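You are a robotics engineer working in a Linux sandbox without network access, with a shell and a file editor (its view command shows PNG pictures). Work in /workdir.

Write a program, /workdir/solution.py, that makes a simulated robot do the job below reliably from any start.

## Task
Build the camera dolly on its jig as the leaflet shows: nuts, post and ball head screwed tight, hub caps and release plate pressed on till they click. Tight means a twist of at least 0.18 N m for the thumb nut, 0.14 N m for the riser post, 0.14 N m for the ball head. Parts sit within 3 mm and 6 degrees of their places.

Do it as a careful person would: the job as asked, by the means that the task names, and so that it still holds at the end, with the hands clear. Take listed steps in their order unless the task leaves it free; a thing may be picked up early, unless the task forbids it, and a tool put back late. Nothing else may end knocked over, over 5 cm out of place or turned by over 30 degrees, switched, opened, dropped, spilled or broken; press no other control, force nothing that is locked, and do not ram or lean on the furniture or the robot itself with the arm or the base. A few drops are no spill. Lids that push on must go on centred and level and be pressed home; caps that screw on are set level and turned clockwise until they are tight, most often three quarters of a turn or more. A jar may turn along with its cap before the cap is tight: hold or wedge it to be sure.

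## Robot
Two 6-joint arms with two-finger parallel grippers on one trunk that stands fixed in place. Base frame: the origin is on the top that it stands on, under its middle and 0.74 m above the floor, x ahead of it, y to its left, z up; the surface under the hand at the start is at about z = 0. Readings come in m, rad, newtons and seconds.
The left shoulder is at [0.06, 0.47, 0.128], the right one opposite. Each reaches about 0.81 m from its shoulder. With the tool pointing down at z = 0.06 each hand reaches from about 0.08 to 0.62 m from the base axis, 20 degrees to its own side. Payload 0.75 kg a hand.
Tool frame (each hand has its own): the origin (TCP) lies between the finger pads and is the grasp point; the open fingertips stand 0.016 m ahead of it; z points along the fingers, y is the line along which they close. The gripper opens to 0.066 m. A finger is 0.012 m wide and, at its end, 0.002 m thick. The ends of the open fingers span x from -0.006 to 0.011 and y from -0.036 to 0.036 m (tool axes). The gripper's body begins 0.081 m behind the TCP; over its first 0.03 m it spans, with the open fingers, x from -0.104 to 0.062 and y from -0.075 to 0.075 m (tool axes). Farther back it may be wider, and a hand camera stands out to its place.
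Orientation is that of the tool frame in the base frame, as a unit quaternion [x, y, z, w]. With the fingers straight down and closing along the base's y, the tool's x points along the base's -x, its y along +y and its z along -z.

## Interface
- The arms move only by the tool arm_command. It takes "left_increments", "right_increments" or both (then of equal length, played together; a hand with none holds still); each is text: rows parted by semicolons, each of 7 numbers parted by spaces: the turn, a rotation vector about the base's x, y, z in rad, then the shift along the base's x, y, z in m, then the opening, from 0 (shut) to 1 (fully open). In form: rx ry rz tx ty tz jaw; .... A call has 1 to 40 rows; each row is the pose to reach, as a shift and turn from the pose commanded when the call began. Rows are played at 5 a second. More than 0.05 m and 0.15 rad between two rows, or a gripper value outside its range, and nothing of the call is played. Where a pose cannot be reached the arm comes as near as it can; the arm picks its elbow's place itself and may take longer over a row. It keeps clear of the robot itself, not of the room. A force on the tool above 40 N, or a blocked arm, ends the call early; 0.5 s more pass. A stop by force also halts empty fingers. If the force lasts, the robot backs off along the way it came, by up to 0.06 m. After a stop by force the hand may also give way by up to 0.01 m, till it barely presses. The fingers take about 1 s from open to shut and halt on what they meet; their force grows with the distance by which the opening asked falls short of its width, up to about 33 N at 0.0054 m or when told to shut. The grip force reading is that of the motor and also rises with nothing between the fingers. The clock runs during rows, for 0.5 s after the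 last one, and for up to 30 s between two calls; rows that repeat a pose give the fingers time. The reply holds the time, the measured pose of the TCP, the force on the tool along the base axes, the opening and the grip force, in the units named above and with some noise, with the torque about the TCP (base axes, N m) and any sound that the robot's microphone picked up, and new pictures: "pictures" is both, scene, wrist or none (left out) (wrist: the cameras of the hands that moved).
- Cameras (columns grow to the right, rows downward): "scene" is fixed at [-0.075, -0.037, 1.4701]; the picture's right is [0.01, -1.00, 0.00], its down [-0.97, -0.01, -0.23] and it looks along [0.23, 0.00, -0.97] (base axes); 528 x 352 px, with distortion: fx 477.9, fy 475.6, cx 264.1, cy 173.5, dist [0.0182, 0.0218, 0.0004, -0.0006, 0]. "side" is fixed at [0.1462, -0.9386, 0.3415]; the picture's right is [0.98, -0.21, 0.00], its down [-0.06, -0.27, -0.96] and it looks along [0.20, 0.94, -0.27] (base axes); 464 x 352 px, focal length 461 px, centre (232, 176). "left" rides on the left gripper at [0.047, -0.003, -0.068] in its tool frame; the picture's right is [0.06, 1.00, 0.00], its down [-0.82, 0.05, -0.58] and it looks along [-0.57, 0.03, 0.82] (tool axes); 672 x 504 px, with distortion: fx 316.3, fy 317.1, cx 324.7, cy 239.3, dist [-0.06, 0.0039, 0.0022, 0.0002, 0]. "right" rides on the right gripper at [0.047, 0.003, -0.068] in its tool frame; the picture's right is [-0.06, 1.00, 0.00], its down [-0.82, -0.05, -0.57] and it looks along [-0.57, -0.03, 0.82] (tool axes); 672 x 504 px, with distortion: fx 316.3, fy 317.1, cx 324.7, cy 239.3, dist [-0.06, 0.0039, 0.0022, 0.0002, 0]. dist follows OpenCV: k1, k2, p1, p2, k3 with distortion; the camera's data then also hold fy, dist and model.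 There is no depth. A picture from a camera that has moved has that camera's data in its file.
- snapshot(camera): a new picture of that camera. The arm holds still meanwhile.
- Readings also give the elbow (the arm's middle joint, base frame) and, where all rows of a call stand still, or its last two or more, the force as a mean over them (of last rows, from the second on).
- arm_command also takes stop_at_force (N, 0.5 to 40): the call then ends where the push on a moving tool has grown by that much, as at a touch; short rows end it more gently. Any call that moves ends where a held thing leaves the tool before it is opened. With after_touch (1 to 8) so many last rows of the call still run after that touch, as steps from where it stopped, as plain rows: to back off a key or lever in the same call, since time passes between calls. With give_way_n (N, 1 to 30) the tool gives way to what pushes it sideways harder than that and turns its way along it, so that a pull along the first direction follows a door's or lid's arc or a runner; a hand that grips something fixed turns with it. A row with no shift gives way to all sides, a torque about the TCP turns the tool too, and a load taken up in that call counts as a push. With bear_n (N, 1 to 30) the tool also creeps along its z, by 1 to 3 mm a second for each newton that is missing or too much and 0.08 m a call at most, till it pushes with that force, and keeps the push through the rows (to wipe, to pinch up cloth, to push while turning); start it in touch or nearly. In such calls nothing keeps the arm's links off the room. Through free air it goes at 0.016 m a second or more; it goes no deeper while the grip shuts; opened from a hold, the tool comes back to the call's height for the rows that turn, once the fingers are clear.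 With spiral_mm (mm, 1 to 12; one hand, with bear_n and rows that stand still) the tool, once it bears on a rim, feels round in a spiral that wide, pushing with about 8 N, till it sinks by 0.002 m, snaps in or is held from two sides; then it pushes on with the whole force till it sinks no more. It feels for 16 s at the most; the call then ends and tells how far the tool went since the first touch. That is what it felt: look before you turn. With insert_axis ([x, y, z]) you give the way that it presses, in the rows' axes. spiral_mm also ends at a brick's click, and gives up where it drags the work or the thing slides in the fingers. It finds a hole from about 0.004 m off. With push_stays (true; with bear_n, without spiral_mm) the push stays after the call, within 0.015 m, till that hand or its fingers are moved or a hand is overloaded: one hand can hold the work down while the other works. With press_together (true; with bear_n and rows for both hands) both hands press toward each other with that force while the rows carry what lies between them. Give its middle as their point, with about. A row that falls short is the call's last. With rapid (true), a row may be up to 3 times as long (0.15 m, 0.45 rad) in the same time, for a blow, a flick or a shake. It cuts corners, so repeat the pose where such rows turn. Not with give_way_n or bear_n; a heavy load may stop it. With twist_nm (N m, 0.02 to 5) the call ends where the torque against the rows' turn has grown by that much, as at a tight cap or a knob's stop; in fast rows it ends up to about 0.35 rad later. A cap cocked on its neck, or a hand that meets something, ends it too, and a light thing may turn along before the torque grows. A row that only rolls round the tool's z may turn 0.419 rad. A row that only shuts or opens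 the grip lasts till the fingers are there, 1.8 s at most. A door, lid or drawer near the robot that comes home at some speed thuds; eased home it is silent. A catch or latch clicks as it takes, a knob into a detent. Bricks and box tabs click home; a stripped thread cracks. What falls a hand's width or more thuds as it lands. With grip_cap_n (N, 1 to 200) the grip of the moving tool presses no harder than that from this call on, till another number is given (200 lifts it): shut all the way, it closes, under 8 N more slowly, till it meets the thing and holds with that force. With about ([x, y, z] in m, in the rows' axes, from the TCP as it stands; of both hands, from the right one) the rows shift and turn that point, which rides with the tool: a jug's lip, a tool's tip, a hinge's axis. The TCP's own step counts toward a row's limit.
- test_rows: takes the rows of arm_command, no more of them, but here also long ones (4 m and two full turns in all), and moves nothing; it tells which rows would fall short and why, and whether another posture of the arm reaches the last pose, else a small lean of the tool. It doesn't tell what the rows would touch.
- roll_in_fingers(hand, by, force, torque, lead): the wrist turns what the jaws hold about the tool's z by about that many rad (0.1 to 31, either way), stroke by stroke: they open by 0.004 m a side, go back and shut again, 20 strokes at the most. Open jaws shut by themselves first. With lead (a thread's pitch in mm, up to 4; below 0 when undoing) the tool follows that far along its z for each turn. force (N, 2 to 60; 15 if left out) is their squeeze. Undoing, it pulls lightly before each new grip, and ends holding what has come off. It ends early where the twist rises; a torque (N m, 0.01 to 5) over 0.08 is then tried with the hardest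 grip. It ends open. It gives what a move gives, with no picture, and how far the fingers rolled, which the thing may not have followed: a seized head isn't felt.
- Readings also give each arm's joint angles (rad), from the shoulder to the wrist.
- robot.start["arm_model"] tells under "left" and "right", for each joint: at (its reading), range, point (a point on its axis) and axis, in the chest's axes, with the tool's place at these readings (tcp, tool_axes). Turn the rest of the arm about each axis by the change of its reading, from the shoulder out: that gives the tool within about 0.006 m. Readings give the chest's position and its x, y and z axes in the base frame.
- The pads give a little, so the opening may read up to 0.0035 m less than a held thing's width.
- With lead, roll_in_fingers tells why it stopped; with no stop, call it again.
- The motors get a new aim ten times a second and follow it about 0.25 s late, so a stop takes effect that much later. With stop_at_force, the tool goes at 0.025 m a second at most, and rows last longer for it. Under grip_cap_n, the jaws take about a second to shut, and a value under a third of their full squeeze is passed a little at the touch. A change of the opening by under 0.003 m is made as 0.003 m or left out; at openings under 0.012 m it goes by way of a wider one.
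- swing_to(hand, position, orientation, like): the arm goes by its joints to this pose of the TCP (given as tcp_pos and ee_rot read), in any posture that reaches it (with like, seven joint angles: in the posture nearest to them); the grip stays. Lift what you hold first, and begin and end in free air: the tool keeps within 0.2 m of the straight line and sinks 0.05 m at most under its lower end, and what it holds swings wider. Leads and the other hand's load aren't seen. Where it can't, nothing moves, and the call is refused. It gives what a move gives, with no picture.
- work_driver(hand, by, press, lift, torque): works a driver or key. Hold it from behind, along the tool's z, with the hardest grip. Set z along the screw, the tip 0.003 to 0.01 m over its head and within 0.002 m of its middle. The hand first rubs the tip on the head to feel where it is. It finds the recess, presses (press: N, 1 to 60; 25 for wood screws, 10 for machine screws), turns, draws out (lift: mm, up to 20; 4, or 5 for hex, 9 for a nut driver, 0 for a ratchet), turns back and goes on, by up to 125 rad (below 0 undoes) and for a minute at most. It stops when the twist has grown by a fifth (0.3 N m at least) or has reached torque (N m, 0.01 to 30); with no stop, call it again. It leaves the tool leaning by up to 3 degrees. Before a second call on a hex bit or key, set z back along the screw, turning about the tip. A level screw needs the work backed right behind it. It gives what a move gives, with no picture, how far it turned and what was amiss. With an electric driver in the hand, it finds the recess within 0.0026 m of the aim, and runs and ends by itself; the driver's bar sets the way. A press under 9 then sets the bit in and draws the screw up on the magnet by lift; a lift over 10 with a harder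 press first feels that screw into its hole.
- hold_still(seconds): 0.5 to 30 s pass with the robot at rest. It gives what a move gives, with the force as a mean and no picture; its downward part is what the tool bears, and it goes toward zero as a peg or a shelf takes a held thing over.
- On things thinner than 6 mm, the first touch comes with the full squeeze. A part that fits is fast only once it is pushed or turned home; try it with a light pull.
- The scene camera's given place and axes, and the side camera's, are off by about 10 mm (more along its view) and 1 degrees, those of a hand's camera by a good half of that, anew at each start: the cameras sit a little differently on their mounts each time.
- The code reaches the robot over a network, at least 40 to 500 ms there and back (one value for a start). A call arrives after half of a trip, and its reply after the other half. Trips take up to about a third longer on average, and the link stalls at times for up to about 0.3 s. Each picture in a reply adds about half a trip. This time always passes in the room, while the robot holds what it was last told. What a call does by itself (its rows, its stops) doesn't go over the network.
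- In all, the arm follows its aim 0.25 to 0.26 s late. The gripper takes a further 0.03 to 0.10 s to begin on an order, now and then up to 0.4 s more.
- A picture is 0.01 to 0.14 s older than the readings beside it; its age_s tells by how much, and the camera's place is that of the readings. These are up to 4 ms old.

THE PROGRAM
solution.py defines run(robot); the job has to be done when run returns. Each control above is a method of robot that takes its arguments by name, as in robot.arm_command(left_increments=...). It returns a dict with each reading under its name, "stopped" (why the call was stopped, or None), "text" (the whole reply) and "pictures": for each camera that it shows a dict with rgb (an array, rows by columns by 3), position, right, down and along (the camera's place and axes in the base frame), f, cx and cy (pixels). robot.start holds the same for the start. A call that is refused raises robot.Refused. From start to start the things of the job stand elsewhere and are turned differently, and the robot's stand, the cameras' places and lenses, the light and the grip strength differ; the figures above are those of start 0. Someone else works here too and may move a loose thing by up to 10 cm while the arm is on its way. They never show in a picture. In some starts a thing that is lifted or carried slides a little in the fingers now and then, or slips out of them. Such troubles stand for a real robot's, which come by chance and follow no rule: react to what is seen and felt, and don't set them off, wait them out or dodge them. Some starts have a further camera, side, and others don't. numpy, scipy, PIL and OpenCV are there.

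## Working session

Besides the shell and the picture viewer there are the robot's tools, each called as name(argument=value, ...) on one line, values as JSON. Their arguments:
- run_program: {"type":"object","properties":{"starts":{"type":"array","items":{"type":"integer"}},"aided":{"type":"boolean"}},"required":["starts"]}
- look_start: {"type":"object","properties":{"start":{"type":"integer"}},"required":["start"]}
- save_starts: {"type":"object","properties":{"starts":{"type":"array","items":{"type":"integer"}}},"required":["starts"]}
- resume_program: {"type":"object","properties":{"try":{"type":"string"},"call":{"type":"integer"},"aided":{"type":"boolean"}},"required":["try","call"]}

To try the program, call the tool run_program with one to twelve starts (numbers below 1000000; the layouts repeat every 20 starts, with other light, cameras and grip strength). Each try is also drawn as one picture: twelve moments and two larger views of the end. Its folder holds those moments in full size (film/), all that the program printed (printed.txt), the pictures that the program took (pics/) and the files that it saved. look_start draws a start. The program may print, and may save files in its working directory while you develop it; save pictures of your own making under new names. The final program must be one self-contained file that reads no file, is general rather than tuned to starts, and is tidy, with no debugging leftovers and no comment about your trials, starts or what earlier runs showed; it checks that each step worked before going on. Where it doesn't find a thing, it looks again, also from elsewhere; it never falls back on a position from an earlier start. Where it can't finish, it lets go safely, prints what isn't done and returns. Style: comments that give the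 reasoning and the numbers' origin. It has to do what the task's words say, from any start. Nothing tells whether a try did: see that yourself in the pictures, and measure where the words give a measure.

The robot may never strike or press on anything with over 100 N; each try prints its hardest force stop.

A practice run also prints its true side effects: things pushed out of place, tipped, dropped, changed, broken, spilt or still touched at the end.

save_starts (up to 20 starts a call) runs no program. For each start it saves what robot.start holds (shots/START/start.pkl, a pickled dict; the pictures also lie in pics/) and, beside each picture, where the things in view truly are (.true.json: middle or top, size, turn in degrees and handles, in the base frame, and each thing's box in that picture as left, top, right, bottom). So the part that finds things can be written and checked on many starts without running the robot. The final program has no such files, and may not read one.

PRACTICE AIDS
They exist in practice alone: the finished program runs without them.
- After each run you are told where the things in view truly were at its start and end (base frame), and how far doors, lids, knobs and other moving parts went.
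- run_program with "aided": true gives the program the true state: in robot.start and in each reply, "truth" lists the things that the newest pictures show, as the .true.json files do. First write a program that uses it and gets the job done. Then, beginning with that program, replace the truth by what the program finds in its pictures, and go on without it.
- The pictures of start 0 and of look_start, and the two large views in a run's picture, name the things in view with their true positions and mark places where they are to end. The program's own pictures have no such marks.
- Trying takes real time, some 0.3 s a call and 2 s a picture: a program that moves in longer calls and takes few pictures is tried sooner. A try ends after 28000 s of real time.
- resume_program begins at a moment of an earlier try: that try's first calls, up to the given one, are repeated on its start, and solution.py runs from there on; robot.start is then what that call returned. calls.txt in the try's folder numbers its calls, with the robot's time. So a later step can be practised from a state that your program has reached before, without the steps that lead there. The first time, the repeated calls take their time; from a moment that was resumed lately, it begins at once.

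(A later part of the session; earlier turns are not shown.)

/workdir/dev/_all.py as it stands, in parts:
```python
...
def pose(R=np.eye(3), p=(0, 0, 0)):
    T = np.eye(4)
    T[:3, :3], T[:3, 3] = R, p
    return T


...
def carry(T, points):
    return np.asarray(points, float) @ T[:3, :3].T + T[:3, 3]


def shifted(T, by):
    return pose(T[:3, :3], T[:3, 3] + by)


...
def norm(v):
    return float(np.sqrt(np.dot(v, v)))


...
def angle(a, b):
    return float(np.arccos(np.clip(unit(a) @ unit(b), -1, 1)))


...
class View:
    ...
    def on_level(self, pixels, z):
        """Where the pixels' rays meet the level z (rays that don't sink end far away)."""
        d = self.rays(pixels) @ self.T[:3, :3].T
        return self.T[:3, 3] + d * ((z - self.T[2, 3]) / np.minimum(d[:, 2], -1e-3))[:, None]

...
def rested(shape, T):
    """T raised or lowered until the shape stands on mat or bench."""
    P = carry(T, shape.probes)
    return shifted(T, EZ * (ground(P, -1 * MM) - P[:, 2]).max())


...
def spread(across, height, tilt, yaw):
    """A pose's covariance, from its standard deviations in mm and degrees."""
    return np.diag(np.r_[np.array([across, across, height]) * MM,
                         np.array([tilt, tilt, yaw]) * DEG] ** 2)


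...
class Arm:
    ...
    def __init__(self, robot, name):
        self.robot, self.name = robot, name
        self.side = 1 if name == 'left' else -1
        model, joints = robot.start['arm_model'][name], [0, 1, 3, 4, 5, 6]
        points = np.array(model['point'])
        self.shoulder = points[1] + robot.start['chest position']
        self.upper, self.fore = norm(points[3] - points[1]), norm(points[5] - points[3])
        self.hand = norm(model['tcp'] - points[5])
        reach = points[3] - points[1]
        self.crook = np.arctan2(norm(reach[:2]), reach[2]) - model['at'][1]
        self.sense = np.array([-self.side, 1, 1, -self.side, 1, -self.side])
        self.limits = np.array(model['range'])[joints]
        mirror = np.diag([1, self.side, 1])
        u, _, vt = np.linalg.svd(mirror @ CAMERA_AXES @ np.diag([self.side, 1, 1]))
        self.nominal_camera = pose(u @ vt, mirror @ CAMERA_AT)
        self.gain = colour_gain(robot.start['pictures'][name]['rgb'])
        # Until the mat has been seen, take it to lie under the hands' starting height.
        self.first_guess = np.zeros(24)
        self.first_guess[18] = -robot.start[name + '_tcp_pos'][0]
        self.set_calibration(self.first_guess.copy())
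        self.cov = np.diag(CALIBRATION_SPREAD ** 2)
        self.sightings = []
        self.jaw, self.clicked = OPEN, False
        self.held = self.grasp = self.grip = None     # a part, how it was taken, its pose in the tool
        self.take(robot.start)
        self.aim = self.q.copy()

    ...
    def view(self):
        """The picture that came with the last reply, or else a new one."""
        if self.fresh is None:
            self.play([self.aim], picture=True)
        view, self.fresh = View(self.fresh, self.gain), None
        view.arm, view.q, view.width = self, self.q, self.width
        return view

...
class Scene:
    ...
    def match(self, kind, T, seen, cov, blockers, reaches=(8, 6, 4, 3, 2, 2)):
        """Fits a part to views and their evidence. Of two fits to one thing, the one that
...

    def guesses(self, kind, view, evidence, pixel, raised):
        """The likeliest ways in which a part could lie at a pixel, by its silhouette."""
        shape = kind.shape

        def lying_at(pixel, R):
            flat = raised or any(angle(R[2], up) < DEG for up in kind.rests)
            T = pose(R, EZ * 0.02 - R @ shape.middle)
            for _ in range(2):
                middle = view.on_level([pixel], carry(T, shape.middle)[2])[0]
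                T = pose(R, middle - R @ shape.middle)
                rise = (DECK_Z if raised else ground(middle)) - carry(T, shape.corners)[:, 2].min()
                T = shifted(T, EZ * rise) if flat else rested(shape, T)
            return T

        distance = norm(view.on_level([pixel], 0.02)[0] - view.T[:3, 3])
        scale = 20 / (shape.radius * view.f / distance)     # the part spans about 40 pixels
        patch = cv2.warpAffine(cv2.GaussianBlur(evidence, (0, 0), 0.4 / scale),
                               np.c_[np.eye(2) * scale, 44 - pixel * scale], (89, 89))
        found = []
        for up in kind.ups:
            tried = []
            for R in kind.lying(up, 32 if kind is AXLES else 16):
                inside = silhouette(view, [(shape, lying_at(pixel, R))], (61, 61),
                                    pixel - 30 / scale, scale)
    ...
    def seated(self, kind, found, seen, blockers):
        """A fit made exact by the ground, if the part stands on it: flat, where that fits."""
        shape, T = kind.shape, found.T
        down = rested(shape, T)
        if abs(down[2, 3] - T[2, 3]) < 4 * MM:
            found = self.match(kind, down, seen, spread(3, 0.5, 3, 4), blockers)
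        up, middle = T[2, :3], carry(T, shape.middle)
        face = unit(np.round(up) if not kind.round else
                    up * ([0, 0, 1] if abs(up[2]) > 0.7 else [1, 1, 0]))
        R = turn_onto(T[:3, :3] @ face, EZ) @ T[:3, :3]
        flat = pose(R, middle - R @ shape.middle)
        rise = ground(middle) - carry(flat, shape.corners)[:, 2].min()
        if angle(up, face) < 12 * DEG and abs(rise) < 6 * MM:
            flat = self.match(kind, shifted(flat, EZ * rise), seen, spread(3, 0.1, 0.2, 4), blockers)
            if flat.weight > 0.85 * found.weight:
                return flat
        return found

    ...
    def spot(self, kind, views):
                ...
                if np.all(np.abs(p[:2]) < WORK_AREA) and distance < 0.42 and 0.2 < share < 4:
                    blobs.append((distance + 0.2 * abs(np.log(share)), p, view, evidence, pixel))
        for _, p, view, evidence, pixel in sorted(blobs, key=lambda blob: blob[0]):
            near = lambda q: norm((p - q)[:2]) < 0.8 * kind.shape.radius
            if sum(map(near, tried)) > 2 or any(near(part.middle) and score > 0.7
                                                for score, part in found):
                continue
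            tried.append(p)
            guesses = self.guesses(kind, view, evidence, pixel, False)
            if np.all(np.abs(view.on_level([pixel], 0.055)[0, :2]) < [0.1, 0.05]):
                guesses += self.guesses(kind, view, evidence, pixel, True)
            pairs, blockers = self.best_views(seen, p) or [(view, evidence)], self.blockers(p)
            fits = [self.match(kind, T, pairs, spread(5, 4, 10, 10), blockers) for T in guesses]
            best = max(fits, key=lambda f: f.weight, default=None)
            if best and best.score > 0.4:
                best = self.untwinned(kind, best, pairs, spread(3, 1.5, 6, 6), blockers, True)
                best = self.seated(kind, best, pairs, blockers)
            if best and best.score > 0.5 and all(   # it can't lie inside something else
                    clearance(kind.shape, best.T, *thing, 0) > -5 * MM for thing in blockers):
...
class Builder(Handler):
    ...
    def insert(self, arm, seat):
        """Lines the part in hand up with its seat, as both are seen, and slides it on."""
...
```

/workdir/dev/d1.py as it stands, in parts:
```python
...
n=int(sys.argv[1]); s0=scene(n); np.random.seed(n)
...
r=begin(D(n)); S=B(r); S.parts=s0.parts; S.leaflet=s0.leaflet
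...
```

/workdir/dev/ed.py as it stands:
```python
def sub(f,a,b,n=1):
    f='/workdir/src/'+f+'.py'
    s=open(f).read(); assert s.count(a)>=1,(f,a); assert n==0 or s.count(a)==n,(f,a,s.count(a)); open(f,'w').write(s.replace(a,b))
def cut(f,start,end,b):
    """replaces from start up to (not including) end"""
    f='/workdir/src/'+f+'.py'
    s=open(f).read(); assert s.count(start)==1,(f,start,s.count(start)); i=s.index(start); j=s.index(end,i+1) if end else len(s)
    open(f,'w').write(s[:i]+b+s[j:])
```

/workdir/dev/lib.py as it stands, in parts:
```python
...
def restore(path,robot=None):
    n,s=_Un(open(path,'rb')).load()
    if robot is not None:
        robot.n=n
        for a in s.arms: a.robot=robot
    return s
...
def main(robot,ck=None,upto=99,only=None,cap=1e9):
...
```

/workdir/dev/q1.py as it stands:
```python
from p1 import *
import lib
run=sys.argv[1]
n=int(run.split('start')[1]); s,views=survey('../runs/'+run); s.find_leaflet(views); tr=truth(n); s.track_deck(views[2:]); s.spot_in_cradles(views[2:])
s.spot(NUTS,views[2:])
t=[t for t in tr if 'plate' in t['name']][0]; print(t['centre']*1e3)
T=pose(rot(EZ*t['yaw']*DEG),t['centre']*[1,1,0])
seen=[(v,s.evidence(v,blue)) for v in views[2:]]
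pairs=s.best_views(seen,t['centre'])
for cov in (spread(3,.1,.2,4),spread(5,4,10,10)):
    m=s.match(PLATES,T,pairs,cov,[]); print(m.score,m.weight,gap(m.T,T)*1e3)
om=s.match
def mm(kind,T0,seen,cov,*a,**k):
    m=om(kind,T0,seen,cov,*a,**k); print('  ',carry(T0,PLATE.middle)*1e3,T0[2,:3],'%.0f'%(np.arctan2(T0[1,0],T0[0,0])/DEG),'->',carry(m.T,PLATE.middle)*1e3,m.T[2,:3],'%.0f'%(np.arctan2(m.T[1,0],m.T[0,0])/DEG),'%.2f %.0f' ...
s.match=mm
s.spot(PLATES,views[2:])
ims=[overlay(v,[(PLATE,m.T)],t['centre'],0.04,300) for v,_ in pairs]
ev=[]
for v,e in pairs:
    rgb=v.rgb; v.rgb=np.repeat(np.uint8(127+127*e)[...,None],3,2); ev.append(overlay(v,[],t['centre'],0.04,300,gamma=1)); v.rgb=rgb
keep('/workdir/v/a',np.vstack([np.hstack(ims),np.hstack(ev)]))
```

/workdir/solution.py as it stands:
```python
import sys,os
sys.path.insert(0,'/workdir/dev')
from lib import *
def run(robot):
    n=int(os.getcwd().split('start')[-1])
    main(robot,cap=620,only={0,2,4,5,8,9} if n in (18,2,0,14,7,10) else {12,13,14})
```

```bash
cd /workdir/dev; python3 - <<'E'
from ed import *
cut('g_scene',"    def guesses(self, kind, view, evidence, pixel, raised):","        distance = norm(view.on_level([pixel], 0.02)[0] - view.T[:3, 3])\n        scale",'''    def guesses(self, kind, view, evidence, pixel, floor=None):
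        """The likeliest ways in which a part could lie at a pixel, by its silhouette: at the
        height given, or else on mat and bench."""
        shape = kind.shape

        def lying_at(pixel, R):
            T = pose(R, EZ * 0.02 - R @ shape.middle)
            for _ in range(2):
                height = carry(T, shape.middle)[2]
                T = pose(R, view.on_level([pixel], height)[0] - R @ shape.middle)
                T = (rested(shape, T) if floor is None else
                     shifted(T, EZ * (floor - carry(T, shape.corners)[:, 2].min())))
            return T

''')
sub('g_scene',"""            guesses = self.guesses(kind, view, evidence, pixel, False)
""","""            guesses = self.guesses(kind, view, evidence, pixel)
            if 0 < np.max(np.abs(p[:2]) - MAT_HALF) < kind.shape.radius:    # just off the mat
                guesses += self.guesses(kind, view, evidence, pixel, 0)
""")
sub('g_scene',"guesses += self.guesses(kind, view, evidence, pixel, True)","guesses += self.guesses(kind, view, evidence, pixel, DECK_Z)")
sub('g_scene',"if angle(up, face) < 12 * DEG and abs(rise) < 6 * MM:","if angle(up, face) < 18 * DEG and abs(rise) < 6 * MM:")
E
(python3 p1.py 019_start1 019_start17 019_start11 019_start7 019_start3 019_start0 > /tmp/p1a.txt 2>&1 &
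python3 p1.py 019_start15 019_start14 019_start2 019_start10 019_start18 019_start22 > /tmp/p1b.txt 2>&1; wait); grep -hv "^8 " /tmp/p1a.txt /tmp/p1b.txt | sed 's/ x0.5[1-5]\[-[0-9]*,4[78][0-9]\]//g; s/ x0.[34][0-9]\[[-0-9,]*\]//g; s/-0,/0,/g; s/-0|/0|/g' | cut -c1-260; grep -hc "^8 " /tmp/p1a.txt /tmp/p1b.txt
```

```text
    nut  0.76(0,0,0|0/0) 0.75(0,0,0|0/0)   late  0.77(-1,1,0|0/0)   axle  0.74(0,0,0|0/0) 0.73(0,0,0|16/18)   head  0.68(0,0,1|78/79)   post  0.66(0,0,-1|90/90)   cpu 34
    nut  0.83(0,0,1|50/49) 0.76(0,0,0|0/0)   late  0.79(-1,0,1|27/28)   axle  0.72(0,0,0|0/0) 0.67(-1,0,0|0/0) x0.52[-193,-331]   head  0.60(0,0,0|83/83)   post  0.67(0,0,-1|90/90)   cpu 45
    nut  0.77(0,0,0|0/0) 0.68(0,0,0|50/50)   late  0.81(-1,0,1|25/27)   axle  0.76(0,0,0|0/0) 0.67(0,1,-1|4/4)   head  0.66(0,0,0|83/83)   post  0.77(0,1,-1|90/90)   cpu 41
    nut  0.77(0,0,0|0/0) 0.77(0,0,0|0/0)   late  0.82(-1,0,0|14/15)   axle  0.70(0,0,0|0/0) 0.66(0,0,0|0/0)   head  0.69(0,0,0|89/89)   post  0.64(0,0,-1|90/90)   cpu 48
    nut  0.81(0,0,0|0/0) 0.73(1,0,0|50/49)   late  0.83(-1,0,0|0/0)   axle  0.72(0,0,0|0/0) 0.69(0,0,0|13/14)   head  0.68(2,-1,2|89/83)   post  0.70(0,0,-1|90/90)   cpu 42
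    nut  0.85(0,0,0|49/48) 0.77(0,0,0|0/0)   late  0.74(-1,0,0|0/0)   axle  0.81(0,0,0|0/0) 0.72(0,0,0|0/0)   head  0.73(0,0,0|78/78)   post  0.71(0,0,-1|90/90)   cpu 34
    nut  0.74(0,0,0|0/0) 0.70(0,0,0|0/0)   late  0.83(-1,0,0|0/0)   axle  0.76(0,0,0|0/0) 0.68(0,0,0|0/0)   head  0.72(0,1,0|83/83)   post  0.63(0,0,-1|90/90) x0.54[-62,21]   cpu 48
    nut  0.77(0,0,0|0/0) 0.71(0,0,0|23/23)   late  0.82(0,0,0|0/0)   axle  0.77(0,0,0|90/90) 0.74(0,1,1|11/5)   head  0.73(0,0,1|84/83)   post  0.62(0,0,-1|90/90) x0.50[-264,-564]   cpu 45
    nut  0.69(0,-1,0|90/90) 0.64(0,-2,0|80/90)   late  0.80(0,0,0|0/0)   axle  0.74(0,0,0|0/0) 0.69(0,0,0|0/0)   head  0.71(0,0,1|71/70)   post  0.64(0,1,-1|90/90)   cpu 35
    nut  0.77(0,0,0|0/0) 0.68(0,0,0|180/180)   late  0.82(-1,0,0|25/26)   axle  0.78(0,0,0|0/0) 0.70(0,0,0|0/0)   head  0.71(1,0,0|83/83)   post  0.69(1,0,-1|90/90)   cpu 43
    nut  0.79(0,0,0|0/0) 0.77(0,0,0|0/0)   late  0.85(0,0,0|0/0)   axle  0.72(0,0,0|0/0) 0.71(0,0,0|0/0)   head  0.67(0,0,1|84/83)   post  0.70(0,0,-1|90/90)   cpu 33
    nut  0.67(0,-1,0|90/90) 0.60(0,0,0|90/90)   late  0.79(0,0,0|0/0)   axle  0.74(0,0,0|0/0) 0.66(1,0,0|8/0)   head  0.69(0,0,1|71/70)   post  0.60(0,1,-1|90/90)   cpu 45
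6
6
```

```bash
cd /workdir/dev; cat > mk.py <<'E'
"""mk.py [out]: the self-contained program, without the development hooks"""
import ast,glob,sys,builtins
src=''.join(open(f).read() for f in sorted(glob.glob('/workdir/src/[a-y]_*.py')))
lines=src.split('\n'); drop=set()
for node in ast.walk(ast.parse(src)):
    hook=isinstance(node,ast.Expr) and isinstance(node.value,ast.Call) and getattr(node.value.func,'id','') in ('trace','picture_of','note')
    hook|=isinstance(node,ast.Assign) and ast.unparse(node)=='first = best.score'
    if hook: drop|=set(range(node.lineno-1,node.end_lineno))
out='\n'.join(l for i,l in enumerate(lines) if i not in drop)
tree=ast.parse(out)
for i,l in enumerate(out.split('\n')):
    if len(l)>100 or l!=l.rstrip(): print('long',i+1,len(l),l[:60])
stores={n.id for n in ast.walk(tree) if isinstance(n,ast.Name) and isinstance(n.ctx,ast.Store)}|{n.name for n in ast.walk(tree) if isinstance(n,(ast.FunctionDef,ast.ClassDef))}
known=stores|{n.arg for n in ast.walk(tree) if isinstance(n,ast.arg)}|{(n.asname or n.name) for n in ast.walk(tree) if isinstance(n,ast.alias)}|{n.name for n in ast.walk(tree) if isinstance(n,ast.ExceptHandler)}|set(dir(builtins))
loads={n.id for n in ast.walk(tree) if isinstance(n,ast.Name) and isinstance(n.ctx,ast.Load)}
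attrs={n.attr for n in ast.walk(tree) if isinstance(n,ast.Attribute) and isinstance(n.ctx,ast.Load)}
print('undefined',loads-known,'unused',{n for n in stores-loads-attrs if not n.startswith('_')},'unread attrs',{n.attr for n in ast.walk(tree) if isinstance(n,ast.Attribute) and isinstance(n.ctx,ast.Store)}-attrs)
open(sys.argv[1] if len(sys.argv)>1 else '/workdir/dev/final.py','w').write(out); print(len(out.split('\n')),'lines')
E
python3 mk.py; python3 d1.py 3 2>&1 | tail -3; cat > /workdir/dev/stub.py <<'E'
import sys,os
sys.path.insert(0,'/workdir/dev')
from lib import *
def run(robot):
    main(robot,cap=1900)
E
cp stub.py ../solution.py; rm -rf /workdir/src_020; cp -r /workdir/src /workdir/src_020; cat rec.py; df -h /workdir | tail -1
```

```text
long 619 102         self.held = self.grasp = self.grip = None     # a pa
long 1224 101             flat = self.match(kind, shifted(flat, EZ * rise)
undefined set() unused {'run'} unread attrs set()
2186 lines
    n=int(run.split('start')[1]); s,views=survey('../runs/'+run); s.find_leaflet(views); tr=truth(n); s.track_deck(views[2:]); s.spot_in_cradles(views[2:])
          ~~~~~~~~~~~~~~~~~~^^^
IndexError: list index out of range
import pickle, time, copy
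class Rec:
    """Wraps the robot and logs every call."""
    cap=1e9
    def __init__(s,robot):
        s.r=robot; s.start=robot.start; s.Refused=robot.Refused; s.f=open('log.pkl','wb'); s.n=0
        s.put('start',{},robot.start,0)
    def put(s,name,kw,o,dt):
        pickle.dump((s.n,name,kw,o,dt,time.time()),s.f); s.f.flush(); s.n+=1; s.t=o.get('t',0)
    def note(s,**kw):
        pickle.dump((s.n,'note',kw,None,0,time.time()),s.f); s.f.flush()
    def __getattr__(s,name):
        def call(**kw):
            if s.t>s.cap: raise StopIteration
            t=time.time(); o=getattr(s.r,name)(**kw); s.put(name,kw,o,time.time()-t); return o
        return call
def load(path):
    out=[]
    with open(path,'rb') as f:
        while True:
            try: out.append(pickle.load(f))
            except (EOFError,pickle.UnpicklingError): return out
/dev/vda        252G  6.1G   76G   8% /
```

```bash
cd /workdir/dev; cat d1.py; ls; ls __pycache__ | head -30; grep -l "q1" *.py
```

```text
from q1 import *
from sim import Dry
import lib,os
os.makedirs('/tmp/dry',exist_ok=True); os.chdir('/tmp/dry')
n=int(sys.argv[1]); s0=scene(n); np.random.seed(n)
class D(Dry):
    def arm_command(s,**k):
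        hs=[h for h in ('left','right') if h+'_increments' in k]
        for h in hs:
            o=Dry.arm_command(s,**{x:v for x,v in k.items() if 'incr' not in x or h in x}); a=[a for a in S.arms if a.name==h][0]
            o[h+'_gripper_width']=a.jaw if a.jaw else cur[0]
            o[h+'_moment']=[0,0,0.5*(a.jaw==0)*(np.random.rand()<0.7)]
        o['stopped']='the torque grew' if 'twist_nm' in k and k['twist_nm']<0.11 and np.random.rand()<0.7 else None
        o['text']='heard: snap' if S.seat and S.seat.kind in (CAPS,PLATES) and S.pressing and np.random.rand()<0.5 else ''
        return o
cur=[0]
class B(Dev):
    seat=None; pressing=False
    def sight(s,p,T,*a,**k): return Match(T,0.8,10)
    def mount(s,seat,arms): s.seat=seat; return Dev.mount(s,seat,arms)
    def track_deck(s,v): pass
    def press(s,d):
        s.pressing=True; Dev.press(s,d); s.pressing=False
    def grab(s,part,way): cur[0]=way.grasp.width; return Dev.grab(s,part,way)
lib.greenish=lambda rgb: np.ones(rgb.shape[:2],bool)
View.grid_points=lambda s:None
lib.FRICTION[:]=0; lib.FRICTION_PER_LOAD[:]=0; lib.COMPLIANCE[:]*=0.1
r=begin(D(n)); S=B(r); S.parts=s0.parts; S.leaflet=s0.leaflet
for a,b in zip(S.arms,s0.arms): a.set_calibration(b.calibration); a.resync()
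S.build(); S.withdraw(); print(r.t,r.n,time.process_time())
F.pkl
V6.pkl
__pycache__
_all.py
c1.py
c2.py
c3.py
c4.py
c5.py
cam.py
cl.py
d1.py
e1.py
e2.py
e3.py
e4.py
e5.py
ed.py
f1.py
f2.py
final.py
g1.py
g2.py
g3.py
g4.py
g5.py
grid.py
k1.py
k2.py
k3.py
k4.py
k5.py
kin.py
l1.py
lib.py
m1.py
m2.py
m3.py
m4.py
m5.py
mk.py
n1.py
n2.py
n3.py
n4.py
n5.py
n6.py
n7.py
os.sh
p1.py
p2.py
p3.py
p6.py
p7.py
p8.py
q1.py
q2.py
rec.py
rp.py
rt.py
sc.py
shape0.py
sim.py
spd.py
stub.py
t1.py
t2.py
t3.py
tr.sh
tt.py
xp.py
cam.cpython-313.pyc
kin.cpython-313.pyc
lib.cpython-313.pyc
rec.cpython-313.pyc
xp.cpython-313.pyc
d1.py
q2.py
```

```bash
cd /workdir/dev; cat q2.py | head -30; cat sim.py; ls /tmp/*.pkl /tmp/dry 2>/dev/null | head; ls ../runs | awk -F_ '{print $1}' | uniq -c | tr '\n' ' '
```

```text
from q1 import *
s=scene(14); print([t for t in truth(14) if 'axle' in t['name']])
p=[p for p in s.loose(AXLES) if abs(p.T[2,2])<.5][0]; print(p.T)
for a in s.arms:
  for g in AXLES.grasps:
    w=s.way_at(a,g,p,p.T)
    if w: print(a.name,g.T[:3,3]*1e3,g.tip is not None,w.cost,w.slack)
print(len(AXLES.grasps),[g.tip is not None for g in AXLES.grasps])
T=s.places(p,[EZ]); print(len(T))
for g in AXLES.grasps:
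    if g.tip is not None: print([round(w.cost,1) for t in T[:30] for w in [s.way_at(s.arms[1],g,p,t,setting_down=True)] if w])
"""kinematic stand-in for the robot, to catch errors before a real try"""
from lib import *
class Dry:
    class Refused(Exception): pass
    def __init__(s,n):
        s.start=pickle.load(open(f'/workdir/shots/{n}/start.pkl','rb')); s.o=dict(s.start); s.a={h:Arm(Fake(s.start),h) for h in ('left','right')}
        s.T={h:a.chain(a.q)[0] for h,a in s.a.items()}
    def out(s,h,T,pic):
        a=s.a[h]; q=a.unchain(T); q=q+SAG*a.load(q); s.T[h]=T; s.o=dict(s.o); s.o[h+'_joint angles']=np.insert(q,2,0); s.o[h+'_tcp_pos']=a.chain(q)[0][:3,3]
        p=dict(s.start['pictures'][h]); p['rgb']=p['rgb']*0+50; s.o['pictures']={h:p} if pic else {}; return s.o
    def swing_to(s,hand,position,orientation,like): s.o['t']+=0.9; return s.out(hand,pose(Rotation.from_quat(orientation).as_matrix(),position),False)
    def arm_command(s,**k):
        h='left' if 'left_increments' in k else 'right'; R=np.array([[float(x) for x in r.split()] for r in k[h+'_increments'].split(';')])
        d=np.diff(np.r_[np.zeros((1,7)),R],axis=0); assert np.linalg.norm(d[:,3:6],axis=1).max()<0.05; s.o['t']+=0.2*len(R)+0.5
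        Ts=[s.T[h]]+[nudged(s.T[h],np.r_[r[3:6],r[:3]]) for r in R]
        for A,B in zip(Ts,Ts[1:]):
            g=gap(B,A); assert norm(g[3:])<0.15 or (norm(g[3:])<0.419 and norm(g[:3])<2e-4 and norm(np.cross(g[3:],A[:3,2]))<1e-3),g
        return s.out(h,nudged(s.T[h],np.r_[R[-1,3:6],R[-1,:3]]),k.get('pictures')=='wrist')
/tmp/S0.pkl

/tmp/dry:
c00.ck
c01.ck
c02.ck
c03.ck
c04.ck
c05.ck
c06.ck
      1 002       1 003       3 004       1 005       1 006       1 007       1 008       1 009       1 010       1 011       8 012       1 013       1 014       3 015      12 016       6 017       6 018      12 019 
```

```bash
cd /workdir/dev; cat > q1.py <<'E'
from p1 import *
def scene(n):
    """the scene as surveyed in the latest run on that layout"""
    run=[r for r in sorted(glob.glob('/workdir/runs/0[12]*_start*')) if int(r.split('start')[1])%20==n%20 and os.path.exists(r+'/c00.ck') or r.endswith('start%d'%n) and glob.glob(r+'/c*.ck')][-1]
    return restore(sorted(glob.glob(run+'/c*.ck'))[0])
E
python3 - <<'E'
from ed import *
sub('e_arm',"        self.held = self.grasp = self.grip = None     # a part, how it was taken, its pose in the tool\n","        self.held = self.grasp = self.grip = None   # a part, how it was taken, its pose in the tool\n")
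sub('g_scene',"""            flat = self.match(kind, shifted(flat, EZ * rise), seen, spread(3, 0.1, 0.2, 4), blockers)
""","""            flat = self.match(kind, shifted(flat, EZ * rise), seen, spread(3, 0.1, 0.2, 4),
                              blockers)
""")
E
python3 mk.py; python3 d1.py 3 2>&1 | tail -3;  rm -rf /workdir/src_020; cp -r /workdir/src /workdir/src_020; cat ../solution.py
```

```text
undefined set() unused {'run'} unread attrs set()
2187 lines
820.8999999999997 416 21.058961674
import sys,os
sys.path.insert(0,'/workdir/dev')
from lib import *
def run(robot):
    main(robot,cap=1900)
```

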